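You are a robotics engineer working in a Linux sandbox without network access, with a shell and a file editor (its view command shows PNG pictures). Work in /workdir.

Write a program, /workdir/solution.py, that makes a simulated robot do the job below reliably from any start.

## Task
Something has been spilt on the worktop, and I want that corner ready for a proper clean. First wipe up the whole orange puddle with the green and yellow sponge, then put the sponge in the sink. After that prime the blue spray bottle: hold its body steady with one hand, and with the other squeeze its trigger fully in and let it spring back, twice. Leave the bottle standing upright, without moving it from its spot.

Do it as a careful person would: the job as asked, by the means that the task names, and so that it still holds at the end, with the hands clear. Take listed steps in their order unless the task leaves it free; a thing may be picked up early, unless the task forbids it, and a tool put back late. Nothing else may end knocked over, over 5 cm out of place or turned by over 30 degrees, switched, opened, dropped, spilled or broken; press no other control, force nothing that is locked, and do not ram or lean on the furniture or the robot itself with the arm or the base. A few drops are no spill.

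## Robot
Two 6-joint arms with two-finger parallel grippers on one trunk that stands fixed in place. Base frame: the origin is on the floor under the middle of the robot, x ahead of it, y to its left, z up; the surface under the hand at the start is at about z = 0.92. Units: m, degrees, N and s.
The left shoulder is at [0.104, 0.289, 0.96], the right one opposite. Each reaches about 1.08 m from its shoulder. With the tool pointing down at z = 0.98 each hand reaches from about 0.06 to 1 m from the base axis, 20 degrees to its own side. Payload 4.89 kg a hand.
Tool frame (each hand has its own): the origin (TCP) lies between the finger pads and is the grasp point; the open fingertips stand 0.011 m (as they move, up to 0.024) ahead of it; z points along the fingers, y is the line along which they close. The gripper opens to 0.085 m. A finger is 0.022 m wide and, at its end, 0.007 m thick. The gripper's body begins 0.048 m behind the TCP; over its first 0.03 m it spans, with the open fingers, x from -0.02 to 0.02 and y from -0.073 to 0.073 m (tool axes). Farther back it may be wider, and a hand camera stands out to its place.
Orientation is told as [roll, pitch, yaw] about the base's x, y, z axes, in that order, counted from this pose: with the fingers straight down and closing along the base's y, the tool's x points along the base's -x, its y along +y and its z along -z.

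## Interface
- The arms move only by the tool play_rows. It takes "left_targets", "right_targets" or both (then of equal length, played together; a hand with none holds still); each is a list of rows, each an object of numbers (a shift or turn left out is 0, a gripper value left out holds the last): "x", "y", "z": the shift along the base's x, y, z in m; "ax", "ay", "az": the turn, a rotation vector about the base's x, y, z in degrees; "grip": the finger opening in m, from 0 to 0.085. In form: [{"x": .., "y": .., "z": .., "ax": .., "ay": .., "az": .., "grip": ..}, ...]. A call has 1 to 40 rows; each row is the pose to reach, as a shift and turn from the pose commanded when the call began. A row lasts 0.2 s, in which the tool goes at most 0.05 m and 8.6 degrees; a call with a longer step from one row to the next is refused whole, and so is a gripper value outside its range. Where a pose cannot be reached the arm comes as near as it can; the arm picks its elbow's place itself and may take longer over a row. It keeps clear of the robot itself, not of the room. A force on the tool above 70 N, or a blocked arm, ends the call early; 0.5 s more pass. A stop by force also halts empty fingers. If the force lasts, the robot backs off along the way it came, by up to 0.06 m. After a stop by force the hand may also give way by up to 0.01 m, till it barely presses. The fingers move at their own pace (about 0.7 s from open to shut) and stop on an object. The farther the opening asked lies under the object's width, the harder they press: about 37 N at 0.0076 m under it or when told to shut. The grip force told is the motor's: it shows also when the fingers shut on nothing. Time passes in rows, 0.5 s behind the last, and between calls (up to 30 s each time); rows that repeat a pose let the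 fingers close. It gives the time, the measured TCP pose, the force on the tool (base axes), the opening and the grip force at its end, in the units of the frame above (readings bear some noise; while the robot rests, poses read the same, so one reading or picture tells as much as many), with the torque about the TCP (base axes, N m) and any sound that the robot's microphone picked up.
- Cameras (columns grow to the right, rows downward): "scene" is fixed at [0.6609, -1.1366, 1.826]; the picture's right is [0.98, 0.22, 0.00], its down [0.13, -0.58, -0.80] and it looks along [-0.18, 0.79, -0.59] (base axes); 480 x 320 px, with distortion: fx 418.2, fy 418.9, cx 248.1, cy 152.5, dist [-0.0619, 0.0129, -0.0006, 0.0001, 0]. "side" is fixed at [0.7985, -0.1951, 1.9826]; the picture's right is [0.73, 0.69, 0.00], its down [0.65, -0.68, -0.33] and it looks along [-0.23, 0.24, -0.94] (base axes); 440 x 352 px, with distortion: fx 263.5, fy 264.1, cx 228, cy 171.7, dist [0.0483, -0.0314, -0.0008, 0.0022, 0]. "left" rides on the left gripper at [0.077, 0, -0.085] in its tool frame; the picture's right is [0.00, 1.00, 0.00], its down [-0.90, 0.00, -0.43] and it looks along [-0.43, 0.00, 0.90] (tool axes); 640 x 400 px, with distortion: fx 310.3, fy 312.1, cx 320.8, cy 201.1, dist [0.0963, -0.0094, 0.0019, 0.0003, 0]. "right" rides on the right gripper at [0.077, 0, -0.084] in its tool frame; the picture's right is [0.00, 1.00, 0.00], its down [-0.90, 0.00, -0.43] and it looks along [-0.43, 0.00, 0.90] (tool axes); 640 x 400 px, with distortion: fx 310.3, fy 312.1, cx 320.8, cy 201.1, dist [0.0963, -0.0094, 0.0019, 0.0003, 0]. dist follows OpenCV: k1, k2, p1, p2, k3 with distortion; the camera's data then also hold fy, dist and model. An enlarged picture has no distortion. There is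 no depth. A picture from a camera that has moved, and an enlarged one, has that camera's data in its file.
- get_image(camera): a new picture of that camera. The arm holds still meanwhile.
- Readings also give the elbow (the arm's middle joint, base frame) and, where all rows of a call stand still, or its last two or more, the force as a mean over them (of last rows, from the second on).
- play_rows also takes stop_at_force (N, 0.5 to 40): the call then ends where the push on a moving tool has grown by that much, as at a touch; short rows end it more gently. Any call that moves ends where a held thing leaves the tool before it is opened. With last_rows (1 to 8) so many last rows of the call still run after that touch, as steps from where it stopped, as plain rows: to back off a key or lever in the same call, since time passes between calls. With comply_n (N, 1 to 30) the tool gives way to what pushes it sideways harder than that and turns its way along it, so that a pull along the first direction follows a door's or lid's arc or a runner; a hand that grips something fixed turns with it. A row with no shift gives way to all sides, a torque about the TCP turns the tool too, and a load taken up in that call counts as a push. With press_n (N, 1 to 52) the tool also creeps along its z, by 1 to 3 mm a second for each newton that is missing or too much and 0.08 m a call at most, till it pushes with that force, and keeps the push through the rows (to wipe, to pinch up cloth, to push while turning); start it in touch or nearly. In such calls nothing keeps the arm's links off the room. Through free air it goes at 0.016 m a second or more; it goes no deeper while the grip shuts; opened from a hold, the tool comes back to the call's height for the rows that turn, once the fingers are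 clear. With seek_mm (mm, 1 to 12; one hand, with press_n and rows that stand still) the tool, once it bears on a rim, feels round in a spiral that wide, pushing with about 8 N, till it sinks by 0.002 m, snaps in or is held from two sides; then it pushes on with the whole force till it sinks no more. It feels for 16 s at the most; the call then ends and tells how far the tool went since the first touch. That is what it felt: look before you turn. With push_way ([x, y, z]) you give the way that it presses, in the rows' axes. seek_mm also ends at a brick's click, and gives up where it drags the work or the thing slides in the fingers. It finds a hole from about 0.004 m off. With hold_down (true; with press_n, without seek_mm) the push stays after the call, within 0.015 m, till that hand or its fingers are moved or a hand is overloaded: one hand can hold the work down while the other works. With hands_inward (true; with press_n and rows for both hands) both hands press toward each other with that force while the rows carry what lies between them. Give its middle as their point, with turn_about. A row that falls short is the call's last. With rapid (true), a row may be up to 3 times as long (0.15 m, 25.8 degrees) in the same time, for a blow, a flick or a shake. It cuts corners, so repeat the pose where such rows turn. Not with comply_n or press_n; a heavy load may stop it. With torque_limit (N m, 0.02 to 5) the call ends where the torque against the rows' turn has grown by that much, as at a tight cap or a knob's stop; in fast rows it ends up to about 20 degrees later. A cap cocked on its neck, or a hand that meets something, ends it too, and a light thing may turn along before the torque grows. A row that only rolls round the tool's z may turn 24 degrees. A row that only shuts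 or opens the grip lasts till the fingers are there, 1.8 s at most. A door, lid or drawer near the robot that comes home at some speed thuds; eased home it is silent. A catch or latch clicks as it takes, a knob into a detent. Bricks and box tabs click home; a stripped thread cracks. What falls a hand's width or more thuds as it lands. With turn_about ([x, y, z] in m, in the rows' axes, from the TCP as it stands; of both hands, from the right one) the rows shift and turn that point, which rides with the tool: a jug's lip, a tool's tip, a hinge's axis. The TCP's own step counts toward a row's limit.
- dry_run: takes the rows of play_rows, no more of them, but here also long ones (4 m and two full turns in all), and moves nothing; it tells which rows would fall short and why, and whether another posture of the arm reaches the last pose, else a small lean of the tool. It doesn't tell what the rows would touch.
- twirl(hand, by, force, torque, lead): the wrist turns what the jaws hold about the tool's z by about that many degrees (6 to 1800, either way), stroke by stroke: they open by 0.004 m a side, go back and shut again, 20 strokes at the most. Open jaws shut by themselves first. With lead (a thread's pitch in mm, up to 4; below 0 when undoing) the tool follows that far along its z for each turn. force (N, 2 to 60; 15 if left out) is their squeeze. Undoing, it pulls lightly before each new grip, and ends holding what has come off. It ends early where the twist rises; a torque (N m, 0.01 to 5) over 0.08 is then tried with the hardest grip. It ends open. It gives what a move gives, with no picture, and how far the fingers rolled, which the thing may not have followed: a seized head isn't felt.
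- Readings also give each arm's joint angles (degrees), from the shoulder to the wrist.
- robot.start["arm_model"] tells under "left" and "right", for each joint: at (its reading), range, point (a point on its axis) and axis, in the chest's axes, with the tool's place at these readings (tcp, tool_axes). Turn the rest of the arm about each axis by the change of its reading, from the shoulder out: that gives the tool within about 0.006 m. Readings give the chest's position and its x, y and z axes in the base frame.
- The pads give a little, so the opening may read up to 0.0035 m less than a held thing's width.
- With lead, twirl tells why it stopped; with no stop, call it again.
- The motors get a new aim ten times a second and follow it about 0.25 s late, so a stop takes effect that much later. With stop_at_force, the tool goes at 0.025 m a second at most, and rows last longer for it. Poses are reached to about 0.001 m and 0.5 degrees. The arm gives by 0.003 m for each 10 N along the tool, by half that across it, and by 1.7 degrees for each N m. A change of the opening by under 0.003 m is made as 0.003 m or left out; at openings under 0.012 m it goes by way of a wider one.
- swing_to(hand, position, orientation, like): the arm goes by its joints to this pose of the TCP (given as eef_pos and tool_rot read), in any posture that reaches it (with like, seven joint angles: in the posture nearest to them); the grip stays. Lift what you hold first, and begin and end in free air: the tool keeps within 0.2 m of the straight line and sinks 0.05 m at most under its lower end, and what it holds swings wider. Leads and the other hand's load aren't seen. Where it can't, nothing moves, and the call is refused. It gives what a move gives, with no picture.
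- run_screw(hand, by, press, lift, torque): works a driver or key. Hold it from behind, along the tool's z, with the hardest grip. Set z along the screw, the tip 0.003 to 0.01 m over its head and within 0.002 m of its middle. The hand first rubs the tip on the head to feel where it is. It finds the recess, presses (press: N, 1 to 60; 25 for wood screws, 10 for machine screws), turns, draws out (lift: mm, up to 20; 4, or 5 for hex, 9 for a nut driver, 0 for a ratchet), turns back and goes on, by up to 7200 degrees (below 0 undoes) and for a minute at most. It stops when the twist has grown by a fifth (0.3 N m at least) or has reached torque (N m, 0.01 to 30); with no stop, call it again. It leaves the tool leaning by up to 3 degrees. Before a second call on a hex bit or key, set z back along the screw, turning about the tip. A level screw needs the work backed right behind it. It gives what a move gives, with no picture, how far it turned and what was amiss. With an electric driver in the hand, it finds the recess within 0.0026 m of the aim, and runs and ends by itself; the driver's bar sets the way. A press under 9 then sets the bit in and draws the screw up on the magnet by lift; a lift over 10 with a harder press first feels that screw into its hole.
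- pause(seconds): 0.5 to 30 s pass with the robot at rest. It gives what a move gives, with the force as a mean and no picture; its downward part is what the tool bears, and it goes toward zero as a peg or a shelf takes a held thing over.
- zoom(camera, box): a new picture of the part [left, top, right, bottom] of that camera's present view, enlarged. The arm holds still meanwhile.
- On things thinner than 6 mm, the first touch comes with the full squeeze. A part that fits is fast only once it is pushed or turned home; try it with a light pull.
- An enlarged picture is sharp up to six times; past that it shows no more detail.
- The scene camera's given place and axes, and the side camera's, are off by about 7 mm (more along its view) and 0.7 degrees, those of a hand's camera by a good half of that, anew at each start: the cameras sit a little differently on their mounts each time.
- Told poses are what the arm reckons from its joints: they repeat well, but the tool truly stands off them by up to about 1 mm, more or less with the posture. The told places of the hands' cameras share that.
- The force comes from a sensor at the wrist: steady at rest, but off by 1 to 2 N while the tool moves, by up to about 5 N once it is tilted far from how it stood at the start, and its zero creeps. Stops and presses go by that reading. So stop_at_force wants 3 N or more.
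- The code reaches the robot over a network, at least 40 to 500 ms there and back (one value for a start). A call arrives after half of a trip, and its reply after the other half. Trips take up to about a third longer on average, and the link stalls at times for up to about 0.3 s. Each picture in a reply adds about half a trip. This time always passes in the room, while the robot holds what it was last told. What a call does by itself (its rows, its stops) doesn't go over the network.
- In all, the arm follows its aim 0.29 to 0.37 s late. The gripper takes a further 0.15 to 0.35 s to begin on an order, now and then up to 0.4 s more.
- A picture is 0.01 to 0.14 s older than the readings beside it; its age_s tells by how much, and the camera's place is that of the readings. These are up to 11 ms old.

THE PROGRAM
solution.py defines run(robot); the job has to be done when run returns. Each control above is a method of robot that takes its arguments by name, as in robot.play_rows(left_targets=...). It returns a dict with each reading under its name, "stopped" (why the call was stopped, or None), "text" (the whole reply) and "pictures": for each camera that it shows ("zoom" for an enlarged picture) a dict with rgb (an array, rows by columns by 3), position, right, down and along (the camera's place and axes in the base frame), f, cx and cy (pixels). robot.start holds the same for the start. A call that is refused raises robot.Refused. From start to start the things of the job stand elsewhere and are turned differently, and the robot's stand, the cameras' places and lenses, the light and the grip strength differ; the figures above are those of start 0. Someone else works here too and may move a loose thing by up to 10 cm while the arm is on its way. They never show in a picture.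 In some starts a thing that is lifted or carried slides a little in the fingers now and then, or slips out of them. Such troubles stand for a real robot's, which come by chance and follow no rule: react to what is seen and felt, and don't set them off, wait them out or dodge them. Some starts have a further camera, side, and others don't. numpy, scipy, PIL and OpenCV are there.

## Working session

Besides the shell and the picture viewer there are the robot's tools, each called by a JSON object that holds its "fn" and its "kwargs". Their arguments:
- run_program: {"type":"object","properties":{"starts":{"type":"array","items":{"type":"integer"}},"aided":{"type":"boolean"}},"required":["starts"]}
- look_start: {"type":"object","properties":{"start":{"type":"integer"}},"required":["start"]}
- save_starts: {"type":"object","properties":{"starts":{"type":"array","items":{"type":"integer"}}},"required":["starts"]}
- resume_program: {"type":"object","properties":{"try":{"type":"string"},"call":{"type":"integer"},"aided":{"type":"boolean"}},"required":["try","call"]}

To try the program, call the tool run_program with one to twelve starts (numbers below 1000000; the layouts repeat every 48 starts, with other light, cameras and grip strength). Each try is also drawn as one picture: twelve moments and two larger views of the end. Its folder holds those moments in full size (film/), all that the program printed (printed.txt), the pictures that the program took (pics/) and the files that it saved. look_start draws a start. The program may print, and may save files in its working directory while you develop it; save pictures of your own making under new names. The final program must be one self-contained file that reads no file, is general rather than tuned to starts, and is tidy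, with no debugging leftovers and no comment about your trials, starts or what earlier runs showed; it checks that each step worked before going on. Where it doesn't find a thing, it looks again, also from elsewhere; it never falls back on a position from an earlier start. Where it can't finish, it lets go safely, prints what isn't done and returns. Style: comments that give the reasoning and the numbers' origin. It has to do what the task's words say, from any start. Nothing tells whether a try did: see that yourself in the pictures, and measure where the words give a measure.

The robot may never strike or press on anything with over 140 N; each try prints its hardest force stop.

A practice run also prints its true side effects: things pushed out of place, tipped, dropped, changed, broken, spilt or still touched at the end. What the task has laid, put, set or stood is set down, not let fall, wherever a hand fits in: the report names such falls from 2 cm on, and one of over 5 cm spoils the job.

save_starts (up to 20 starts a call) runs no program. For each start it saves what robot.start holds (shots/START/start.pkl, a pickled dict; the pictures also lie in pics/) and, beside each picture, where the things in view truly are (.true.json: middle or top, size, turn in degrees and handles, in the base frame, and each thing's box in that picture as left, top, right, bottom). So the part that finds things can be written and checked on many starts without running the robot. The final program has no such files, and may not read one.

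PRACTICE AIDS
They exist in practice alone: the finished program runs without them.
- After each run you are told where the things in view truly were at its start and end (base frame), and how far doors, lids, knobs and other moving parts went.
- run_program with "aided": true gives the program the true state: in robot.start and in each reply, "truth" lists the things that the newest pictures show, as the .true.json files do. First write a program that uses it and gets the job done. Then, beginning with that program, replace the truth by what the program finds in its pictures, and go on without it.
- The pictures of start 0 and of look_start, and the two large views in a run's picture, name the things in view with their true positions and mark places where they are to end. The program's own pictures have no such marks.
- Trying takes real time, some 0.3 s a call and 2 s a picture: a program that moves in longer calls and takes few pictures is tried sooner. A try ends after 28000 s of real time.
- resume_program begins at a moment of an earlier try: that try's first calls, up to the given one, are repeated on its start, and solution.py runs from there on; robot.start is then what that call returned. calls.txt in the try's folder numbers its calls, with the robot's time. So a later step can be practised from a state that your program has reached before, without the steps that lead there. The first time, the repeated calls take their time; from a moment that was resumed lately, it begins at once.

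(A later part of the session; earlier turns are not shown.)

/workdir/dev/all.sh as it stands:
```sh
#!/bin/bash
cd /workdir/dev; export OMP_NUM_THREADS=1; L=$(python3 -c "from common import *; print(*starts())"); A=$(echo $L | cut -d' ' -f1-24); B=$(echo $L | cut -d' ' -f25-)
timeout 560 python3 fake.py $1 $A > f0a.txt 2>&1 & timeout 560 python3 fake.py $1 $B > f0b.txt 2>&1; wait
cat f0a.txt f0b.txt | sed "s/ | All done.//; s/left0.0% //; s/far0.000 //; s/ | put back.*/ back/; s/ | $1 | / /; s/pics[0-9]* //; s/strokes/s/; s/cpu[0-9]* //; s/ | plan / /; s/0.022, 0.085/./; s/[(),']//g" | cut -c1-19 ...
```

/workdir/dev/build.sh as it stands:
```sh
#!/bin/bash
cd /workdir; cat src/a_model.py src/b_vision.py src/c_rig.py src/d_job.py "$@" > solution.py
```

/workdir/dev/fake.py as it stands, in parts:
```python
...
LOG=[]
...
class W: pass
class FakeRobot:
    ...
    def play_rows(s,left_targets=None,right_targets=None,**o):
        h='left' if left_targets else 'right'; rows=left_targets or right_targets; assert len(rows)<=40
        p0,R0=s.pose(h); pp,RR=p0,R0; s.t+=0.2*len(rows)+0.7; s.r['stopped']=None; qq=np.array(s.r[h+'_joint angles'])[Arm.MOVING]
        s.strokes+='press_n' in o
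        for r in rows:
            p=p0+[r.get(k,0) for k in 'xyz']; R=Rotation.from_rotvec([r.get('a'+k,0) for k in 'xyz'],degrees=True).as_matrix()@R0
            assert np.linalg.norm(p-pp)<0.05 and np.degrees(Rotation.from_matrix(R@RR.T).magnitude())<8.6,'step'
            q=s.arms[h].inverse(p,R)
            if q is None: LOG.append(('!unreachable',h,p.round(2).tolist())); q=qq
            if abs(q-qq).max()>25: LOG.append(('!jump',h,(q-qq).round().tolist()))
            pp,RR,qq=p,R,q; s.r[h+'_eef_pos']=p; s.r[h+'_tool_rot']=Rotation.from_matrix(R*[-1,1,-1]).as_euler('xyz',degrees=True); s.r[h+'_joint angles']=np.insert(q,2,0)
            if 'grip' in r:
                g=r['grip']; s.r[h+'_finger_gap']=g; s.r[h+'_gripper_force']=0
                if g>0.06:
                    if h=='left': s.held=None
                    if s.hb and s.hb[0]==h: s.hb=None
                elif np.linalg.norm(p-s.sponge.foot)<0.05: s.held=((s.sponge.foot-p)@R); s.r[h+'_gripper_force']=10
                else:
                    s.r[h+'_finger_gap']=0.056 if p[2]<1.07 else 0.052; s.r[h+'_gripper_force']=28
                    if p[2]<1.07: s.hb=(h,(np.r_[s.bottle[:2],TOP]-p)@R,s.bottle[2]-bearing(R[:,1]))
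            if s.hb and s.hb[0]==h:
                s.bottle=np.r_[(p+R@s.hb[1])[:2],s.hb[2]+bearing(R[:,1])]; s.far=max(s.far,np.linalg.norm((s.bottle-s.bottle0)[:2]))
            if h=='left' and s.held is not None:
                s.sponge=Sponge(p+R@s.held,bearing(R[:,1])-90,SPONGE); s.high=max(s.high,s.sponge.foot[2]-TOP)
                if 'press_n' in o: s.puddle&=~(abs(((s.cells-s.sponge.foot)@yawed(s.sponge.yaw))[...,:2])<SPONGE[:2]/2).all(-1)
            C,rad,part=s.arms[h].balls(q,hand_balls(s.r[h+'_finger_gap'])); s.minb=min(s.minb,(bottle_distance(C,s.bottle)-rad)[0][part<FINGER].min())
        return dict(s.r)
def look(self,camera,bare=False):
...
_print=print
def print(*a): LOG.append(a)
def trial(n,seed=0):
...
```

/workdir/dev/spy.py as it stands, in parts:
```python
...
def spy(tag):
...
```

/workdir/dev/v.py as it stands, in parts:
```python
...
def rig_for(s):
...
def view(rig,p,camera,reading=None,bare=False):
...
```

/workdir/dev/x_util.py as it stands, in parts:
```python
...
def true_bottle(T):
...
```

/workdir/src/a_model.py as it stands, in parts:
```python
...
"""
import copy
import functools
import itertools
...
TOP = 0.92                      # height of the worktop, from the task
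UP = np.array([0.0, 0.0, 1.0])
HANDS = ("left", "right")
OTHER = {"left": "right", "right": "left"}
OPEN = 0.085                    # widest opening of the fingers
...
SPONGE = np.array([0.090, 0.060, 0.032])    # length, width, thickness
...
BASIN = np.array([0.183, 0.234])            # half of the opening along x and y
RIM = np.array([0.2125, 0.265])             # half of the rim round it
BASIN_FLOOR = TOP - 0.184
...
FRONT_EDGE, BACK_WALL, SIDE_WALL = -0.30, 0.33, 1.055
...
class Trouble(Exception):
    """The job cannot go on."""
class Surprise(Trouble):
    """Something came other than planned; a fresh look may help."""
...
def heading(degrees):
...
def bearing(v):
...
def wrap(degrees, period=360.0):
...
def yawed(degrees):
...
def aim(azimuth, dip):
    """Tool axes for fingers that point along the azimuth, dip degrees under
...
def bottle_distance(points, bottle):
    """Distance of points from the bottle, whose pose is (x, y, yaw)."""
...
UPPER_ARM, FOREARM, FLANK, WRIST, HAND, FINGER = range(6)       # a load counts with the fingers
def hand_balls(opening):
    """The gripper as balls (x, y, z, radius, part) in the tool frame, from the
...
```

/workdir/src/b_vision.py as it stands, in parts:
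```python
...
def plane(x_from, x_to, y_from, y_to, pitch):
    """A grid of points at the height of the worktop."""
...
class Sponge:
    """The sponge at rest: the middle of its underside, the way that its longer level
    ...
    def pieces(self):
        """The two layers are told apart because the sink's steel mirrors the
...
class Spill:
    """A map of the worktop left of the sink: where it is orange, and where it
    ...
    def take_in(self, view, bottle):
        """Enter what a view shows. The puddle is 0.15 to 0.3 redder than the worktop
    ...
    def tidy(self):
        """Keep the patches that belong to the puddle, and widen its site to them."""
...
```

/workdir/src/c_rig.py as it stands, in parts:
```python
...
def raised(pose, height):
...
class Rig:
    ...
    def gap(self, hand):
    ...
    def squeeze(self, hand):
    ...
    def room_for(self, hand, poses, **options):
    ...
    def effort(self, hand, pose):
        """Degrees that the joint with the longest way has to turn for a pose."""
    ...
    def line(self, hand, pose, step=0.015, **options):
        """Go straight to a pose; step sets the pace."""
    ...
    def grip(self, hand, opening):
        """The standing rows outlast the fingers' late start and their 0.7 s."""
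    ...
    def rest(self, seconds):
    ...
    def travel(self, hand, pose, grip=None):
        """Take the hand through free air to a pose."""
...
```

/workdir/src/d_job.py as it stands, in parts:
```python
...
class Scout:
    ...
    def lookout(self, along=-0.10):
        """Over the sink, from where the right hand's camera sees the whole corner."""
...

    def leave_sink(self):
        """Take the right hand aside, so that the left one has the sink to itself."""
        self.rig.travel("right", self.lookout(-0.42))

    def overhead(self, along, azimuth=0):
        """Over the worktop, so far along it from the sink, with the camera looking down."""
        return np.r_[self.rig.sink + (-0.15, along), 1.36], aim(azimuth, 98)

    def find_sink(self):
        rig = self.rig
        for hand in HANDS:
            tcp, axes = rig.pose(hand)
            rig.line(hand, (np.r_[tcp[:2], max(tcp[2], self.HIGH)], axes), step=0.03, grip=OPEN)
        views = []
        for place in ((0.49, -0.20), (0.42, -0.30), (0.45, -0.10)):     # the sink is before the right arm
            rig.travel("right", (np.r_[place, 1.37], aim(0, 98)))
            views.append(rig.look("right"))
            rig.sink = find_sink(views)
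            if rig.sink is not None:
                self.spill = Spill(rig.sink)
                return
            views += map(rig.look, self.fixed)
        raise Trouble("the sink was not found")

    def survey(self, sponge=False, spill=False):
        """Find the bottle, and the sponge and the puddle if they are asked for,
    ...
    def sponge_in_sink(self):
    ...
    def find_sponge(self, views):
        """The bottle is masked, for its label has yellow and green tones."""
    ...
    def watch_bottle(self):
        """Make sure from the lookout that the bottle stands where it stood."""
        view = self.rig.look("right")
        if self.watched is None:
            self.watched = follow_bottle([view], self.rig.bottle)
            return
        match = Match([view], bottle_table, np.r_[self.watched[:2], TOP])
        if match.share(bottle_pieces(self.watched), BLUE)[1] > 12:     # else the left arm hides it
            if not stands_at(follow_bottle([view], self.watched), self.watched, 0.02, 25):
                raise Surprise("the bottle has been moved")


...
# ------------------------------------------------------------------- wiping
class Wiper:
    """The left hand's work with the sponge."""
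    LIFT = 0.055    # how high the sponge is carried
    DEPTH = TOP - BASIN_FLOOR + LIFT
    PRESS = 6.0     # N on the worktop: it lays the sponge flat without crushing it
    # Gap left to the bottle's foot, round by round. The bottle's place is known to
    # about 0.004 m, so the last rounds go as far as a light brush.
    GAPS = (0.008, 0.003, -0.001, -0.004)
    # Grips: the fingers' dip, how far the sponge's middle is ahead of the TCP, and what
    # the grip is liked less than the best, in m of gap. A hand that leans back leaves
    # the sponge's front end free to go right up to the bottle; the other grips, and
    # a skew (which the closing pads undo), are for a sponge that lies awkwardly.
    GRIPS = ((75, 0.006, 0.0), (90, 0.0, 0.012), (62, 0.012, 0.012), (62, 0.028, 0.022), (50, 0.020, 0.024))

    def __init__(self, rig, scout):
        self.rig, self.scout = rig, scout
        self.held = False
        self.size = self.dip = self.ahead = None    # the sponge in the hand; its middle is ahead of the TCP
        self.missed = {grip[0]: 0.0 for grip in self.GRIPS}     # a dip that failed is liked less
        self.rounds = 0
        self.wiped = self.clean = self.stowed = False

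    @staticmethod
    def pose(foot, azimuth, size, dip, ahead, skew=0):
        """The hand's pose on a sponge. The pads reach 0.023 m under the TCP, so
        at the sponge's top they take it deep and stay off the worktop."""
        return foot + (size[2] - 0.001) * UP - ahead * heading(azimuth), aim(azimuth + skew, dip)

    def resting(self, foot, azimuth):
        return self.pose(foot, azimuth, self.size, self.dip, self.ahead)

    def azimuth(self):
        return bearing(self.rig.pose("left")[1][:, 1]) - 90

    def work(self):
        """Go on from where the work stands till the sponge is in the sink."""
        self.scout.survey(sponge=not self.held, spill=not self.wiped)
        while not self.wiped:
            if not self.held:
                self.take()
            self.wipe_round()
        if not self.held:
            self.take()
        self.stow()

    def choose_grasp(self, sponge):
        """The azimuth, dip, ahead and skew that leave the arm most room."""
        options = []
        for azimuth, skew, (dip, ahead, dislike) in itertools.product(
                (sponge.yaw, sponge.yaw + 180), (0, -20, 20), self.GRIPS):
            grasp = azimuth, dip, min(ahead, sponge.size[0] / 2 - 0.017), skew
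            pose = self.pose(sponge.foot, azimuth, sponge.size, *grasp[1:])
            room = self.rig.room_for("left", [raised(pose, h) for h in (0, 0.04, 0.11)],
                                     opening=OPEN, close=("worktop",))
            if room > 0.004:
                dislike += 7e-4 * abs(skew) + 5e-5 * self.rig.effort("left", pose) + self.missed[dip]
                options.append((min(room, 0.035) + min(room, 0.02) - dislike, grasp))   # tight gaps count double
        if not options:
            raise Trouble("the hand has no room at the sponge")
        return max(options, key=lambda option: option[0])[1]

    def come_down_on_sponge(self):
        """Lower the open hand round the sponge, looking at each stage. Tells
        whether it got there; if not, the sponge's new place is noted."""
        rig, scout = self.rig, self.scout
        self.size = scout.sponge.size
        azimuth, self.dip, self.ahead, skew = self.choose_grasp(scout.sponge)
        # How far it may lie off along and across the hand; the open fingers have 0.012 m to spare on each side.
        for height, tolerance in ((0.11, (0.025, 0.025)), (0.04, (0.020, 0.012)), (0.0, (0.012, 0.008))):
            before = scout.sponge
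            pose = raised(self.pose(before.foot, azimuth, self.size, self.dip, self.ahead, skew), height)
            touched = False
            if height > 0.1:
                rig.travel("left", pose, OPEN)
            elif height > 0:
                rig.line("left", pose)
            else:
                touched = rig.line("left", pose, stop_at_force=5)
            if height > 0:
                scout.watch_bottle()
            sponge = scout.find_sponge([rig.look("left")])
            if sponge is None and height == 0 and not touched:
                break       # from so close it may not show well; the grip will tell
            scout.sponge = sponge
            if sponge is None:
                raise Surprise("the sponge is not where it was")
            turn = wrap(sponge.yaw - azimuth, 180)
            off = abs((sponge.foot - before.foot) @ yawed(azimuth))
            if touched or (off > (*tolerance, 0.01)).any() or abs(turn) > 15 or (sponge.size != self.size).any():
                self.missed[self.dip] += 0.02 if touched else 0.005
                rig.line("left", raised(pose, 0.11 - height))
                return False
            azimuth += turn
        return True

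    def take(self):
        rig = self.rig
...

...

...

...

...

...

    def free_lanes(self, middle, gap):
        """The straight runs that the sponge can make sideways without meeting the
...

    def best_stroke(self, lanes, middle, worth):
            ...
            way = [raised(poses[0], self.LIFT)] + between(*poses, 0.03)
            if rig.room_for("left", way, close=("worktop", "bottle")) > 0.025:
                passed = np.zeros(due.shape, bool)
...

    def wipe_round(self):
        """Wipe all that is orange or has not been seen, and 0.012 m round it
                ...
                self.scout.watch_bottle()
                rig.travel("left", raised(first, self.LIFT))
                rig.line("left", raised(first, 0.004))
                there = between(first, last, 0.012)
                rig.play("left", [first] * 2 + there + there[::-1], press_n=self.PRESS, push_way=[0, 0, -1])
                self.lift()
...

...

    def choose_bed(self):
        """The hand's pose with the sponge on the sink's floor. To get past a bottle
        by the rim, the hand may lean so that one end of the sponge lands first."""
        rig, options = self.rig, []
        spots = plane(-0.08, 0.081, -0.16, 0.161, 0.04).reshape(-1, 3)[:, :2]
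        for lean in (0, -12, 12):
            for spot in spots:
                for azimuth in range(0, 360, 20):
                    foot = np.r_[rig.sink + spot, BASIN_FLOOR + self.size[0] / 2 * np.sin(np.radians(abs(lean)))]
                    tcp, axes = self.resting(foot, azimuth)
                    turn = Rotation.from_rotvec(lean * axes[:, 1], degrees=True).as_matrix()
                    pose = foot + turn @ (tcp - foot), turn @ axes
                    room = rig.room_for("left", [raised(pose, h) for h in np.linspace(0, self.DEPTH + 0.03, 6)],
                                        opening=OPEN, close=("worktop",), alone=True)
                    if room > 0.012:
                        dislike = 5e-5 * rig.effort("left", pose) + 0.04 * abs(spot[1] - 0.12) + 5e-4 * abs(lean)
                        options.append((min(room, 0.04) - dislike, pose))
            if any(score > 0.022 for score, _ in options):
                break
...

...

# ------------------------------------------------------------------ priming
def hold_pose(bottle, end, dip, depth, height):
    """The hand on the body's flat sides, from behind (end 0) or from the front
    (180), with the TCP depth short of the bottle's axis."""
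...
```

```bash
cd /workdir/dev; cat > t29.py <<'EOF'
from v import *
exec(open('/workdir/src/d_job.py').read())
import sys
for n in map(int,sys.argv[1:]):
    rig,d,T=rig_for(n); rig.sink=np.array(T['sink']['top'][:2]); b=rig.bottle=true_bottle(T); out=[]; t=time.time()
    for foot in plane(-0.255,0.1,-0.1,0.8,0.04).reshape(-1,3)+np.r_[rig.sink,0]:
        for yaw in range(0,180,30):
            P=Sponge(foot,yaw,SPONGE,UP).pieces()[1][1]
            if (abs(P[:,:2]-rig.sink)<RIM+0.003).all(1).any() or P[:,0].min()<rig.sink[0]+FRONT_EDGE+0.012 or np.linalg.norm(foot[:2]-rig.sink-(-0.161,0.634))<0.12 or bottle_distance(P,b).min()<0.03: continue
            r=[]
            for hand in ('right','left'):
                r.append(max(rig.room_for(hand,[raised(Wiper.pose(foot,az,SPONGE,75,0.006),h) for h in (0,0.11)],opening=OPEN,close=('worktop',),alone=True) for az in (yaw,yaw+180)))
                if r[-1]<0.02: break
            out.append((round(1000*min(r)),(foot[:2]-rig.sink).round(2).tolist(),yaw))
    out.sort(reverse=True); print(n,(b[:2]-rig.sink).round(2),sum(o[0]>40 for o in out),out[:2],[o for o in out if o[1][0]>-0.2][:2],round(time.time()-t),flush=True)
EOF
export OMP_NUM_THREADS=1; python3 t29.py 4 13 17 25 12 > f0a.txt & python3 t29.py 21 24 14 30 36 > f0b.txt; wait; cat f0a.txt f0b.txt
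```

```text
4 [-0.09  0.32] 22 [(68, [-0.26, 0.46], 90), (68, [-0.26, 0.18], 90)] [(38, [-0.18, 0.42], 0), (37, [-0.18, 0.46], 60)] 1
13 [-0.19  0.3 ] 4 [(68, [-0.26, -0.06], 90), (68, [-0.26, -0.1], 90)] [(38, [-0.02, 0.38], 120), (38, [-0.02, 0.34], 90)] 0
17 [-0.18  0.31] 1 [(43, [-0.26, -0.02], 90), (34, [-0.26, 0.02], 90)] [(32, [-0.02, 0.34], 120), (32, [-0.02, 0.34], 90)] 1
25 [-0.08  0.42] 46 [(68, [-0.18, 0.3], 0), (68, [-0.21, 0.5], 0)] [(68, [-0.18, 0.3], 0), (56, [-0.18, 0.34], 60)] 0
12 [-0.16  0.49] 12 [(68, [-0.26, 0.22], 90), (68, [-0.26, 0.18], 90)] [(35, [0.07, 0.5], 30), (34, [0.03, 0.54], 60)] 1
21 [-0.22  0.48] 19 [(68, [-0.26, 0.1], 90), (68, [-0.26, 0.06], 90)] [(67, [0.03, 0.54], 60), (61, [-0.02, 0.46], 30)] 1
24 [-0.16  0.4 ] 7 [(68, [-0.26, 0.1], 90), (68, [-0.26, 0.06], 90)] [(31, [-0.02, 0.38], 150), (29, [0.03, 0.42], 90)] 0
14 [-0.21  0.55] 13 [(68, [-0.26, 0.22], 90), (68, [-0.26, 0.18], 90)] [(46, [-0.02, 0.34], 120), (43, [-0.05, 0.3], 0)] 1
30 [-0.2  0.5] 9 [(68, [-0.26, 0.18], 90), (68, [-0.26, 0.14], 90)] [(28, [0.03, 0.42], 30), (28, [-0.02, 0.46], 30)] 1
36 [-0.19  0.48] 11 [(68, [-0.26, 0.18], 90), (68, [-0.26, 0.14], 90)] [(52, [0.03, 0.5], 60), (38, [0.03, 0.46], 30)] 1
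```

```bash
cd /workdir && python3 - <<'EOF'
p='src/d_job.py'; s=open(p).read()
# --- scout
a=s.index("    def leave_sink(self):"); b=s.index("    def overhead(self, along")
s=s[:a]+s[b:]
s=s.replace('''    def find_sink(self):
        rig = self.rig''','''    def make_way(self, hand):
        """Take a hand aside, so that the other has the sink and its surroundings to itself."""
        self.rig.travel(hand, self.overhead(0.80) if hand == "left" else self.lookout(-0.42))

    def find_sink(self):
        rig = self.rig''')
s=s.replace('''        """Make sure from the lookout that the bottle stands where it stood."""
''','''        """If the right hand is at the lookout, make sure that the bottle stands where it stood."""
        if np.linalg.norm(self.rig.pose("right")[0] - self.lookout()[0]) > 0.02:
            return
''')
# --- wiper
a=s.index("class Wiper:"); b=s.index("    def free_lanes(self")
s=s[:a]+'''class Wiper:
    """The work with the sponge. The left hand wipes, for the puddle is before it. Where the
    bottle stands in its arm's way, the right hand fetches the sponge or puts it away."""
    LIFT = 0.055    # how high the sponge is carried
    DEPTH = TOP - BASIN_FLOOR + LIFT
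    PRESS = 6.0     # N on the worktop: it lays the sponge flat without crushing it
    # Gap left to the bottle's foot, round by round. The bottle's place is known to
    # about 0.004 m, so the last rounds go as far as a light brush.
    GAPS = (0.008, 0.003, -0.001, -0.004)
    # Grips: the fingers' dip, how far the sponge's middle is ahead of the TCP, and what
    # the grip is liked less than the best, in m of gap. A hand that leans back leaves
    # the sponge's front end free to go right up to the bottle; the other grips, and
    # a skew (which the closing pads undo), are for a sponge that lies awkwardly.
    GRIPS = ((75, 0.006, 0.0), (90, 0.0, 0.012), (62, 0.012, 0.012), (62, 0.028, 0.022), (50, 0.020, 0.024))

    def __init__(self, rig, scout):
        self.rig, self.scout = rig, scout
        self.hand, self.held = "left", False
        self.size = self.dip = self.ahead = None    # the sponge in the hand; its middle is ahead of the TCP
        self.missed = collections.Counter()         # a hand's dip that has failed is liked less
        self.rounds = 0
        self.wiped = self.clean = self.stowed = False

    @staticmethod
    def pose(foot, azimuth, size, dip, ahead, skew=0):
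        """The hand's pose on a sponge. The pads reach 0.023 m under the TCP, so
        at the sponge's top they take it deep and stay off the worktop."""
        return foot + (size[2] - 0.001) * UP - ahead * heading(azimuth), aim(azimuth + skew, dip)

    def resting(self, foot, azimuth):
        return self.pose(foot, azimuth, self.size, self.dip, self.ahead)

    def azimuth(self):
        return bearing(self.rig.pose(self.hand)[1][:, 1]) - 90

    def room(self, hand, pose, height=0.11, alone=True):
        """The gap round an arm whose open hand comes straight down to a pose."""
        way = [raised(pose, h) for h in np.linspace(0, height, int(height / 0.05) + 1)]
        return self.rig.room_for(hand, way, opening=OPEN, close=("worktop",), alone=alone)

    def work(self):
        """Go on from where the work stands till the sponge is in the sink."""
        self.scout.survey(sponge=not self.held, spill=not self.wiped)
        if not self.held:
            # Passing the sponge on is worth 0.02 m of gap.
            liked = "right" if self.wiped else "left"
            self.take(max(HANDS, key=lambda hand: self.choose_grasp(hand)[0] + 0.02 * (hand == liked)))
        if not self.wiped and self.hand == "right":
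            self.pass_on()
        while not self.wiped:
            self.wipe_round()
        bed = self.choose_bed()
        if bed is None:
            self.pass_on()
            bed = self.choose_bed()
        if bed is None:
            raise Trouble("neither hand has room in the sink")
        self.stow(bed)

    def crowded(self, hand):
        """Whether the other hand has to make way for this one at the sponge."""
        return hand == "right" or self.scout.sponge.foot[1] < self.rig.sink[1] + RIM[1]

    def choose_grasp(self, hand):
        """A score, and the azimuth, dip, ahead and skew that leave an arm most room (None if none does)."""
        sponge, options = self.scout.sponge, [(-1.0, None)]
        for azimuth, skew, (dip, ahead, dislike) in itertools.product(
                (sponge.yaw, sponge.yaw + 180), (0, -20, 20), self.GRIPS):
            grasp = azimuth, dip, min(ahead, sponge.size[0] / 2 - 0.017), skew
            pose = self.pose(sponge.foot, azimuth, sponge.size, *grasp[1:])
            room = self.room(hand, pose, alone=self.crowded(hand))
            if room > 0.004:
                dislike += 7e-4 * abs(skew) + 5e-5 * self.rig.effort(hand, pose) + self.missed[hand, dip]
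                options.append((min(room, 0.035) + min(room, 0.02) - dislike, grasp))   # tight gaps count double
        return max(options, key=lambda option: option[0])

    def come_down_on_sponge(self):
        """Lower the open hand round the sponge, looking at each stage. Tells
        whether it got there; if not, the sponge's new place is noted."""
        rig, scout, hand = self.rig, self.scout, self.hand
        grasp = self.choose_grasp(hand)[1]
        if grasp is None:
            raise Surprise(f"the {hand} hand has no room at the sponge")
        if self.crowded(hand):
            scout.make_way(OTHER[hand])
        self.size, (azimuth, self.dip, self.ahead, skew) = scout.sponge.size, grasp
        # How far it may lie off along and across the hand; the open fingers have 0.012 m to spare on each side.
        for height, tolerance in ((0.11, (0.025, 0.025)), (0.04, (0.020, 0.012)), (0.0, (0.012, 0.008))):
            before = scout.sponge
            pose = raised(self.pose(before.foot, azimuth, self.size, self.dip, self.ahead, skew), height)
            touched = False
            if height > 0.1:
                rig.travel(hand, pose, OPEN)
            elif height > 0:
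                rig.line(hand, pose)
            else:
                touched = rig.line(hand, pose, stop_at_force=5)
            if height > 0:
                scout.watch_bottle()
            sponge = scout.find_sponge([rig.look(hand)])
            if sponge is None and height == 0 and not touched:
                break       # from so close it may not show well; the grip will tell
            scout.sponge = sponge
            if sponge is None:
                self.missed[hand, self.dip] += 0.005
                raise Surprise("the sponge is not where it was")
            turn = wrap(sponge.yaw - azimuth, 180)
            off = abs((sponge.foot - before.foot) @ yawed(azimuth))
            if touched or (off > (*tolerance, 0.01)).any() or abs(turn) > 15 or (sponge.size != self.size).any():
                self.missed[hand, self.dip] += 0.02 if touched else 0.005
                rig.line(hand, raised(pose, 0.11 - height))
                return False
            azimuth += turn
        return True

    def take(self, hand):
        rig, self.hand = self.rig, hand
        if not any(self.come_down_on_sponge() for _ in range(4)):
            raise Surprise("the hand did not get round the sponge")
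        tcp, axes = rig.pose(hand)
        foot, frame = self.scout.sponge.foot, yawed(self.azimuth())
        self.ahead = float((foot - tcp) @ frame[:, 0])
        foot = np.r_[tcp[:2], foot[2]] + self.ahead * frame[:, 0]       # the closing pads bring it in line
        # Squashed by a third, the sponge is held with about 10 N and keeps its shape.
        rig.grip(hand, 0.67 * self.size[1])
        radius = 0.016
        steps = [np.linspace(radius - 0.002, side - radius + 0.002, int(side / 0.02)) - side / 2 for side in self.size]
        inner = np.array(np.meshgrid(*steps)).reshape(3, -1).T + self.size[2] / 2 * UP
        centres = (foot + inner @ frame.T - tcp) @ axes
        rig.load[hand] = np.c_[centres, np.tile((radius, FINGER), (len(centres), 1))]
        self.held = True
        self.lift()

    def lift(self):
        self.rig.line(self.hand, raised(self.rig.pose(self.hand), self.LIFT))
        self.check_grip()

    def gripping(self):
        """Fingers that stand at their opening on nothing read about 0.1 N."""
        return self.held and self.rig.squeeze(self.hand) > 1.5

    def check_grip(self):
        if not self.gripping():
            raise Surprise("the sponge is not in the hand")

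    def release(self):
        self.rig.grip(self.hand, OPEN)
        self.held, self.rig.load[self.hand] = False, np.zeros((0, 5))

    def set_down(self):
        """Lower the sponge onto what is under it, let go and rise."""
        rig, hand = self.rig, self.hand
        tcp, axes = rig.pose(hand)
        floor = BASIN_FLOOR if (abs(tcp[:2] - rig.sink) < BASIN).all() else TOP
        load = rig.load[hand]
        down = raised((tcp, axes), floor - (tcp[2] + load[:, :3] @ axes[2] - load[:, 3]).min())
        if tcp[2] > down[0][2] + 0.03:
            rig.line(hand, raised(down, 0.025))
        # 5 N also lays a sponge flat that has come to hang askew.
        rig.line(hand, raised(down, -0.012), stop_at_force=5)
        self.release()
        rig.line(hand, raised(down, TOP - floor + self.LIFT + 0.03), step=0.025)

    def bring_down(self, pose, height):
        """Carry the sponge to a place, set it down there and look where it lies."""
        rig, scout = self.rig, self.scout
        scout.watch_bottle()
        scout.make_way(OTHER[self.hand])
        rig.travel(self.hand, raised(pose, height))
        self.check_grip()
        self.set_down()
        scout.sponge = scout.find_sponge([rig.look(self.hand)])

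    def pass_on(self):
        """Lay the sponge on a dry part of the worktop where both hands have room, and take it with the other."""
        rig, spill, taker, options = self.rig, self.scout.spill, OTHER[self.hand], []
        edge = rig.sink[0] + FRONT_EDGE
        # The first row is the middle of the strip before the sink.
        for foot in plane(edge + 0.044, rig.sink[0] + 0.1, rig.sink[1] - 0.1, rig.sink[1] + 0.6, 0.04).reshape(-1, 3):
            if np.linalg.norm(spill.cells[spill.site] - foot, axis=1).min() < 0.05:
                continue
            for azimuth in range(0, 360, 30):
                half = abs(yawed(azimuth))[:2] @ self.size / 2
                if foot[0] - half[0] < edge + 0.012 or (abs(foot[:2] - rig.sink) < RIM + half).all():
                    continue
                pose = self.resting(foot, azimuth)
                room = self.room(self.hand, pose)
                if room > 0.012:
                    grasps = [self.pose(foot, azimuth + end, self.size, *self.GRIPS[0][:2]) for end in (0, 180)]
                    room = min(room, max(self.room(taker, grasp) for grasp in grasps))
                if room > 0.012:
                    dislike = 5e-5 * rig.effort(self.hand, pose) + 0.008 * (foot[0] < edge + 0.07)
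                    options.append((min(room, 0.04) - dislike, pose))
        if not options:
            raise Trouble("there is no place to pass the sponge from hand to hand")
        self.bring_down(max(options, key=lambda option: option[0])[1], self.LIFT)
        if self.scout.sponge is None:
            raise Surprise("the sponge is not seen where it was laid")
        self.take(taker)

    def recover(self):
        """After a surprise: let things settle, and bring the hand off the worktop."""
        rig = self.rig
        rig.rest(1.0)
        if not self.gripping():
            self.release()
        pose = rig.pose(self.hand)
        if pose[0][2] < TOP + 0.10:
            rig.line(self.hand, raised(pose, TOP + 0.12 - pose[0][2]))

'''+s[b:]
s=s.replace('''                rig.travel("left", raised(first, self.LIFT))
''','''                rig.travel("left", raised(first, self.LIFT))
                rig.travel("right", self.scout.lookout())
                self.scout.watch_bottle()
''')
a=s.index("    def choose_bed(self):"); b=s.index("\n\n# ------------------------------------------------------------------ priming")
s=s[:a]+'''    def choose_bed(self):
        """The hand's pose with the sponge on the sink's floor, or None where the arm has too little room."""
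        rig, options = self.rig, [(-1.0, None)]
        for spot in plane(-0.08, 0.081, -0.16, 0.161, 0.04).reshape(-1, 3)[:, :2]:
            for azimuth in range(0, 360, 20):
                pose = self.resting(np.r_[rig.sink + spot, BASIN_FLOOR], azimuth)
                room = self.room(self.hand, pose, self.DEPTH + 0.03)
                if room > 0.02:
                    way = np.linalg.norm(pose[0][:2] - rig.pose(self.hand)[0][:2])
                    options.append((min(room, 0.04) - 5e-5 * rig.effort(self.hand, pose) - 0.04 * way, pose))
        return max(options, key=lambda option: option[0])[1]

    def stow(self, bed):
        self.bring_down(bed, self.DEPTH)
        if not self.scout.sponge_in_sink():
            raise Surprise("the sponge is not seen in the sink")
        self.stowed = True
'''+s[b:]
open(p,'w').write(s)
p='src/a_model.py'; s=open(p).read()
s=s.replace("import copy\n","import collections\nimport copy\n")
open(p,'w').write(s)
p='dev/fake.py'; s=open(p).read()
s=s.replace("if h=='left': s.held=None","if h==getattr(s,'hh',None): s.held=None").replace("s.held=((s.sponge.foot-p)@R);","s.held=((s.sponge.foot-p)@R); s.hh=h; LOG.append((h[0].upper()+str(round(np.degrees(np.arcsin(-R[2,2])))),));").replace("if h=='left' and s.held is not None:","if s.held is not None and h==s.hh:")
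open(p,'w').write(s)
EOF
sed -i 's/| cut -c1-190/| sed "s, | , ,g" | cut -c1-190/' dev/all.sh; dev/all.sh 0
```

```text
0 t144 s2 minb0.010 high0.21 L75 left 180 30 0.022 0.065 -90 0 10
1 t144 s2 minb0.010 high0.12 L75 right 0 40 . -90 0 20
2 t204 s2 minb0.012 high0.14 far0.030 L75 right 180 24 0.032 0.085 90 0 20 back
3 t161 s2 minb0.006 high0.21 L75 left 0 24 . -90 0 40
4 t199 s3 minb0.012 high0.32 L75 R75 right 0 24 . -90 0 20
5 t155 s2 minb0.012 high0.17 L75 left 180 24 . -90 0 10
6 t164 s3 minb0.011 high0.26 L75 right 0 24 . -90 0 20
7 t188 s2 minb0.012 high0.12 L75 R75 right 0 24 . 90 0 20
8 t144 s2 minb0.012 high0.13 L75 right 180 30 0.042 0.085 90 0 20
9 t157 s2 minb0.011 high0.17 L75 left 0 24 . -90 0 30
10 t144 s2 minb0.012 high0.12 L75 right 0 24 . -90 0 20
11 t145 s2 minb0.012 high0.23 L75 right 180 24 . 90 0 20
12 t209 s3 minb0.006 high0.26 R75 Looking again: the left hand has no room at the sponge. L75 right 0 24 . 90 0 40
13 t176 s2 minb0.012 high0.12 L75 R75 right 0 24 . -90 0 20
14 t268 s9 left2.7% minb-0.005 high0.11 R75 Looking again: the left hand has no room at the sponge. L75 right 180 24 . -90 -10 40 Not done: wipe up the whole puddle.
15 t143 s2 minb0.004 high0.12 L75 left 180 24 . -90 -10 20
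16 t144 s2 minb0.006 high0.13 L75 left 0 30 0.032 0.085 90 0 40
17 t193 s2 minb0.012 high0.12 L75 R75 right 0 24 . -90 0 20
18 t165 s2 minb0.012 high0.36 L75 left 180 24 . -90 0 10
19 t146 s2 minb0.012 high0.12 L75 right 180 24 . 90 0 10
20 t158 s2 minb0.012 high0.12 L75 left 180 24 . -90 0 10
21 t434 s2 minb-0.050 high0.11 far2.100 R75 Looking again: the left hand has no room at the sponge. L75 Looking again: the sponge is not seen in the sink. Looking again: the sponge is not se
22 t149 s2 minb0.010 high0.12 L75 right 180 24 . 90 0 20
23 t158 s2 minb0.015 high0.32 L75 right 0 30 0.032 0.085 -90 0 20
24 t259 s3 minb0.023 high0.19 far0.479 R75 L75 Looking again: the sponge is not seen in the sink. Looking again: the sponge is not seen in the sink. Looking again: the sponge is not seen in 
25 t185 s2 minb0.012 high0.23 R75 Looking again: the left hand has no room at the sponge. L75 left 0 30 . 90 0 20
26 t144 s2 minb0.012 high0.15 L75 right 180 24 . 90 0 20
27 t161 s3 minb0.015 high0.14 L75 right 0 30 0.032 0.085 -90 0 20
28 t147 s2 minb0.015 high0.15 L75 right 0 30 0.032 0.085 -90 0 20
29 t150 s2 minb0.012 high0.25 L75 left 0 24 . 90 0 20
30 t218 s4 minb0.012 high0.12 R75 Looking again: the left hand has no room at the sponge. L75 left 0 40 0.032 0.085 -90 0 20
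31 t198 s2 minb0.012 high0.12 L75 right 180 24 0.032 0.085 90 0 20 back
32 t154 s2 minb-0.003 high0.31 L75 left 0 24 . -90 -20 20
33 t153 s2 minb0.011 high0.24 L75 left 0 30 . 90 0 30
34 t142 s2 minb0.004 high0.13 L75 left 180 50 0.032 0.045 -90 -10 20
35 t143 s2 minb0.015 high0.39 L75 left 0 30 0.032 0.085 90 0 20
36 t233 s2 minb0.000 high0.11 R75 Looking again: the left hand has no room at the sponge. L75 left 0 50 0.042 0.085 90 0 20 back
37 t148 s2 minb0.012 high0.26 L75 right 180 24 . 90 0 20
38 t148 s2 minb0.012 high0.12 L75 left 180 24 . -90 0 10
40 t162 s3 minb0.010 high0.17 L75 left 180 24 . -90 0 10
41 t154 s2 minb0.012 high0.35 L75 right 0 24 . -90 0 20
42 t147 s2 minb0.012 high0.14 L75 right 180 24 . 90 0 20
43 t144 s2 minb0.012 high0.13 L75 right 180 24 . 90 0 20
44 t159 s2 minb0.012 high0.14 L75 right 180 24 . 90 0 20
45 t170 s3 minb0.007 high0.15 L75 left 0 50 0.032 0.065 -90 0 20
46 t145 s2 minb0.012 high0.15 L75 left 180 24 . -90 0 10
47 t144 s2 minb0.004 high0.18 L75 right 180 24 . 90 10 20
```

```bash
cd /workdir && python3 - <<'EOF'
p='src/d_job.py'; s=open(p).read()
s=s.replace('''            raise Surprise("the sponge is not seen where it was laid")
''','''            raise Surprise("the sponge is not seen where it was laid")
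        self.scout.make_way(self.hand)
''')
open(p,'w').write(s)
p='dev/fake.py'; s=open(p).read()
s=s.replace("if h==getattr(s,'hh',None): s.held=None","if h==getattr(s,'hh',None): s.held=None; s.sponge.foot[2]=TOP if s.sponge.foot[2]>0.85 else BASIN_FLOOR")
open(p,'w').write(s)
EOF
cd dev; cat > t30.py <<'EOF'
import sys
sys.argv=['x','0']+sys.argv[1:]
exec(open('fake.py').read().split("if __name__")[0])
_b=Wiper.best_stroke
def b(self,lanes,middle,worth):
    r=_b(self,lanes,middle,worth); R=W.R
    P=(R.cells[R.puddle]-np.r_[R.bottle[:2],TOP])@yawed(R.bottle[2])
    _print('round',self.rounds,'left',len(P),'mean',P.mean(0)[:2].round(3) if len(P) else '', 'dist',bottle_distance(R.cells[R.puddle]+0.01*UP,R.bottle).min().round(3) if len(P) else '','due',(worth==1).sum(),None if r is None else (round(wrap(bearing(r[0][0][1][:,1])-90-R.bottle[2])),[((p[0]-np.r_[R.bottle[:2],TOP])@yawed(R.bottle[2]))[:2].round(3).tolist() for p in r[0]],int((worth[r[1]]==1).sum())))
    return r
Wiper.best_stroke=b
for n in sys.argv[2:]: trial(int(n),0); _print(W.R.bottle,W.R.centre)
EOF
OMP_NUM_THREADS=1 python3 t30.py 14
```

```text
round 0 left 1713 mean [-0.093 -0.031] dist 0.0 due 1702 (60, [[-0.176, -0.013], [-0.097, -0.058]], 943)
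round 0 left 350 mean [-0.072 -0.006] dist 0.0 due 759 (90, [[-0.157, -0.081], [-0.078, -0.081]], 169)
round 0 left 324 mean [-0.073 -0.002] dist 0.0 due 590 (75, [[-0.159, -0.015], [-0.103, -0.03]], 95)
round 0 left 112 mean [-0.057 -0.012] dist 0.0 due 495 (30, [[-0.084, -0.121], [-0.125, -0.051]], 28)
round 0 left 112 mean [-0.057 -0.012] dist 0.0 due 467 (15, [[-0.083, -0.106], [-0.095, -0.063]], 42)
round 0 left 110 mean [-0.057 -0.012] dist 0.0 due 425 (45, [[-0.123, -0.053], [-0.078, -0.099]], 19)
round 1 left 110 mean [-0.057 -0.012] dist 0.0 due 106 (60, [[-0.123, -0.04], [-0.039, -0.089]], 0)
round 1 left 90 mean [-0.057 -0.009] dist 0.0 due 106 None
round 2 left 90 mean [-0.057 -0.009] dist 0.0 due 90 (60, [[-0.122, -0.035], [-0.038, -0.084]], 3)
round 2 left 64 mean [-0.057 -0.006] dist 0.0 due 87 None
round 3 left 64 mean [-0.057 -0.006] dist 0.0 due 64 (60, [[-0.122, -0.032], [-0.039, -0.08]], 0)
round 3 left 47 mean [-0.057 -0.004] dist 0.0 due 64 None
14 | 0 | t262 pics60 strokes9 left2.7% minb-0.005 high0.12 far0.000 cpu14 | R75 | L75 | plan ('right', (180, 24, 0.022, 0.085), (-90, -10, 40)) | Not done: wipe up the whole puddle.
[   0.35815802    0.39508398 -136.        ] [0.403 0.482]
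```

```bash
cd /workdir/dev; grep -c "wipe_round<work left.*" ../runs/012_start14/log.txt; grep "spill\|^ *[0-9.]* wipe_round" ../runs/012_start14/log.txt | cut -c1-120; cat > t31.py <<'EOF'
from spy import *
exec(open('/workdir/src/d_job.py').read())
rig,S=spy('012_start14'); d,T0=load(14); b=rig.bottle=true_bottle(T0); sink=rig.sink=np.array(T0['sink']['top'][:2])
M=Spill(sink)
for p in [p for p in S if p['camera']=='left'][:2]: M.take_in(view(rig,p,'left'),b)
M.tidy(); print('real puddle to bottle',np.sort(bottle_distance(M.cells[M.orange]+0.01*UP,b))[[0,10,30,100]].round(4), M.cells[M.orange].mean(0))
for dip,ahead in ((90,0),(75,0.006),(75,0.02),(62,0.012),(62,0.028),(50,0.02)):
    o=[]
    for rel in range(-90,91,15):
        az=b[2]+rel; best=-1
        # sponge front edge 3 mm off the bottle, centred before its back end
        for back in np.arange(0.05,0.12,0.002):
            foot=np.r_[b[:2],TOP]-0.04*heading(b[2])-back*heading(az)
            if bottle_distance(foot+np.array([(0.045,y,0.01) for y in np.linspace(-.03,.03,7)])@yawed(az).T,b).min()>0.003: break
        pose=Wiper.pose(foot,az,SPONGE,dip,ahead); h=hand_balls(0.04)
        o.append('%d/%d'%(1000*rig.room_for('left',[pose],opening=0.04,close=('worktop','bottle'),alone=True),1000*(bottle_distance(pose[0]+h[:,:3]@pose[1].T,b)-h[:,3]).min()))
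    print(dip,ahead,*o)
EOF
python3 t31.py
```

```text
24
        spill mm2 6904 site 14564 unseen 1072
  70.0 wipe_round<work<persist left [0.3923, 0.5748, 0.9505] [0.4, -27.6, -165.1] F [1.5, -3.8, 4.8] gap 0.0428 8.0 
  83.0 wipe_round<work<persist left [0.4698, 0.5617, 0.9498] [0.3, -28.2, -180.0] F [0.9, -4.0, 5.3] gap 0.0432 8.0 
  91.8 wipe_round<work<persist left [0.4407, 0.521, 0.9507] [0.3, -28.1, -164.8] F [1.1, -3.3, 4.3] gap 0.0428 8.6 
 114.0 wipe_round<work<persist left [0.4379, 0.5089, 0.952] [-0.5, -27.9, -89.7] F [-2.3, 1.5, 4.1] gap 0.0428 7.2 
 136.3 wipe_round<work<persist left [0.4262, 0.5174, 0.9513] [0.2, -27.8, -164.7] F [1.3, -2.8, 3.6] gap 0.0428 7.8 
 144.8 wipe_round<work<persist left [0.4363, 0.5155, 0.951] [0.2, -27.7, -164.7] F [1.0, -3.0, 4.0] gap 0.0428 8.2 
        spill mm2 84 site 14728 unseen 10516
        spill mm2 472 site 14928 unseen 1012
 157.5 wipe_round<work<persist left [0.3204, 0.5253, 0.9507] [0.1, -27.6, -150.0] F [2.3, -2.7, 4.2] gap 0.0428 7.6 
 184.1 wipe_round<work<persist left [0.4617, 0.4698, 0.9499] [-0.3, -28.3, -120.0] F [-2.6, 3.2, 5.0] gap 0.0428 8.4 
        spill mm2 0 site 14928 unseen 5000
        spill mm2 100 site 14928 unseen 1460
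        spill mm2 116 site 14928 unseen 1132
 200.4 wipe_round<work<persist left [0.4367, 0.4888, 0.95] [-0.3, -28.2, -105.0] F [-3.5, 2.2, 5.9] gap 0.0428 8.2 
        spill mm2 0 site 14928 unseen 6440
        spill mm2 0 site 14928 unseen 1080
real puddle to bottle [0.0023 0.0037 0.0057 0.0123] [0.398753   0.48463293 0.92      ]
90 0 -41/-4 -40/-5 -40/-4 -39/-3 -1000/-3 -1000/-4 -36/-5 -23/-4 -11/-3 -2/-3 7/-4 14/-5 13/-6
75 0.006 -33/23 -28/24 -14/25 -10/27 -1000/27 -1000/27 -10/26 3/27 22/27 39/27 34/25 28/24 22/22
75 0.02 -31/35 -19/35 -4/37 0/39 -1000/40 -1000/40 -3/38 8/40 27/40 39/39 31/37 24/35 18/34
62 0.012 -13/46 -3/44 11/44 26/46 -1000/47 -1000/47 41/47 46/47 42/47 32/46 22/44 14/44 8/44
62 0.028 -7/62 6/60 15/60 32/62 -1000/63 -1000/63 54/62 52/63 40/63 29/62 20/60 12/60 3/60
50 0.02 0/52 15/50 22/50 31/52 -1000/53 -1000/53 -1000/53 31/53 31/53 25/52 16/50 8/50 -15/50
```

```bash
cd /workdir && python3 - <<'EOF'
p='src/d_job.py'; s=open(p).read()
s=s.replace('''        sponge, options = self.scout.sponge, [(-1.0, None)]
''','''        sponge, spill, options = self.scout.sponge, self.scout.spill, [(-1.0, None)]
        # To wipe right by the bottle, the hand has to lean well back: that lifts the forearm over it.
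        snug = hand == "left" and (bottle_distance(spill.cells[spill.orange] + 0.01 * UP, self.rig.bottle) < 0.015).any()
''')
s=s.replace('''                dislike += 7e-4 * abs(skew) + 5e-5 * self.rig.effort(hand, pose) + self.missed[hand, dip]
''','''                dislike += 7e-4 * abs(skew) + 5e-5 * self.rig.effort(hand, pose) + self.missed[hand, dip]
                dislike += 0.018 * (snug and dip > 62)
''')
s=s.replace('''close=("worktop", "bottle")) > 0.025:''','''close=("worktop", "bottle")) > 0.017 + self.GAPS[self.rounds]:''')
s=s.replace('''            self.take(max(HANDS, key=lambda hand: self.choose_grasp(hand)[0] + 0.02 * (hand == liked)))''','''            self.take(max(HANDS, key=lambda hand: self.choose_grasp(hand)[0] + 0.025 * (hand == liked)))''').replace("Passing the sponge on is worth 0.02 m of gap.","Passing the sponge on is liked as little as 0.025 m less gap.")
open(p,'w').write(s)
EOF
dev/all.sh 0 | grep -v " s2 minb[0-9.]* high[0-9.]* L75 [lr]"; echo; dev/all.sh 1 | grep -v " s[23] minb[0-9.]* high[0-9.]* L75 [lr]"
```

```text
2 t204 s2 minb0.012 high0.14 far0.030 L75 right 180 24 0.032 0.085 90 0 20 back
4 t199 s3 minb0.012 high0.33 L75 R75 right 0 24 . -90 0 20
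6 t164 s3 minb0.011 high0.26 L75 right 0 24 . -90 0 20
7 t188 s2 minb0.012 high0.12 L75 R75 right 0 24 . 90 0 20
12 t203 s3 minb0.006 high0.21 R75 L75 right 0 24 . 90 0 40
13 t176 s2 minb0.012 high0.12 L75 R75 right 0 24 . -90 0 20
14 t329 s11 minb-0.005 high0.12 R75 L62 right 180 24 . -90 -10 40
17 t193 s2 minb0.012 high0.12 L75 R75 right 0 24 . -90 0 20
21 t214 s2 minb0.012 high0.12 R75 L75 R75 left 0 24 . -90 0 20
24 t236 s3 minb0.012 high0.20 R75 L75 R75 left 0 24 . 90 0 20
25 t182 s2 minb0.012 high0.36 R75 L75 left 0 30 . 90 0 20
27 t161 s3 minb0.015 high0.14 L75 right 0 30 0.032 0.085 -90 0 20
30 t211 s4 minb0.012 high0.12 R75 L75 left 0 40 0.032 0.085 -90 0 20
32 t154 s2 minb-0.003 high0.31 L75 left 0 24 . -90 -20 20
36 t229 s2 minb0.000 high0.13 R75 L75 left 0 50 0.042 0.085 90 0 20 back
40 t162 s3 minb0.010 high0.17 L75 left 180 24 . -90 0 10
45 t170 s3 minb0.007 high0.15 L75 left 0 50 0.032 0.065 -90 0 20

1 t198 s2 minb-0.001 high0.12 L75 left 180 40 0.022 0.045 -90 10 10 back
4 t196 s3 minb0.012 high0.17 L75 R75 right 0 24 . -90 0 20
7 t188 s2 minb0.010 high0.12 L75 R75 right 0 40 . 90 0 20
9 t203 s3 minb0.011 high0.20 R75 L75 left 0 24 . -90 0 20
10 t146 s2 minb0.015 high0.21 L75 !unreachable left [0.66 -0.28 1.04] !unreachable left [0.66 -0.28 1.04] right 0 30 0.032 0.085 -90 0 20
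12 t185 s2 minb0.006 high0.24 R75 L75 right 0 24 . -90 0 40
14 t221 s6 minb-0.003 high0.12 R75 L75 left 0 24 . -90 -20 20
17 t183 s2 minb0.012 high0.39 L75 R75 right 0 24 . -90 0 20
21 t220 s6 minb0.008 high0.13 R75 L75 !unreachable left [0.65 -0.29 1.04] !unreachable left [0.65 -0.29 1.04] left 0 24 . -90 -10 10
24 t173 s2 minb0.012 high0.19 L75 R75 left 0 30 . 90 0 20
25 t182 s2 minb0.012 high0.36 R75 L75 left 0 30 . 90 0 20
30 t197 s3 minb0.010 high0.12 R75 L75 left 180 30 0.022 0.065 -90 0 20
33 t165 s2 minb-0.005 high0.14 L75 right 0 24 . 90 -10 40
34 t149 s2 minb-0.009 high0.12 L75 right 180 24 . -90 -20 40
36 t229 s2 minb0.000 high0.13 R75 L75 left 0 50 0.042 0.085 90 0 20 back
```

```bash
cd /workdir && dev/build.sh dev/x_log.py && python3 -c "
print([l+48*k for l,k in zip((4,13,17,25,30,14,21,12),(20,31,42,153,264,1375,4486,15597))])"
```

```text
[964, 1501, 2033, 7369, 12702, 66014, 215349, 748668]
```

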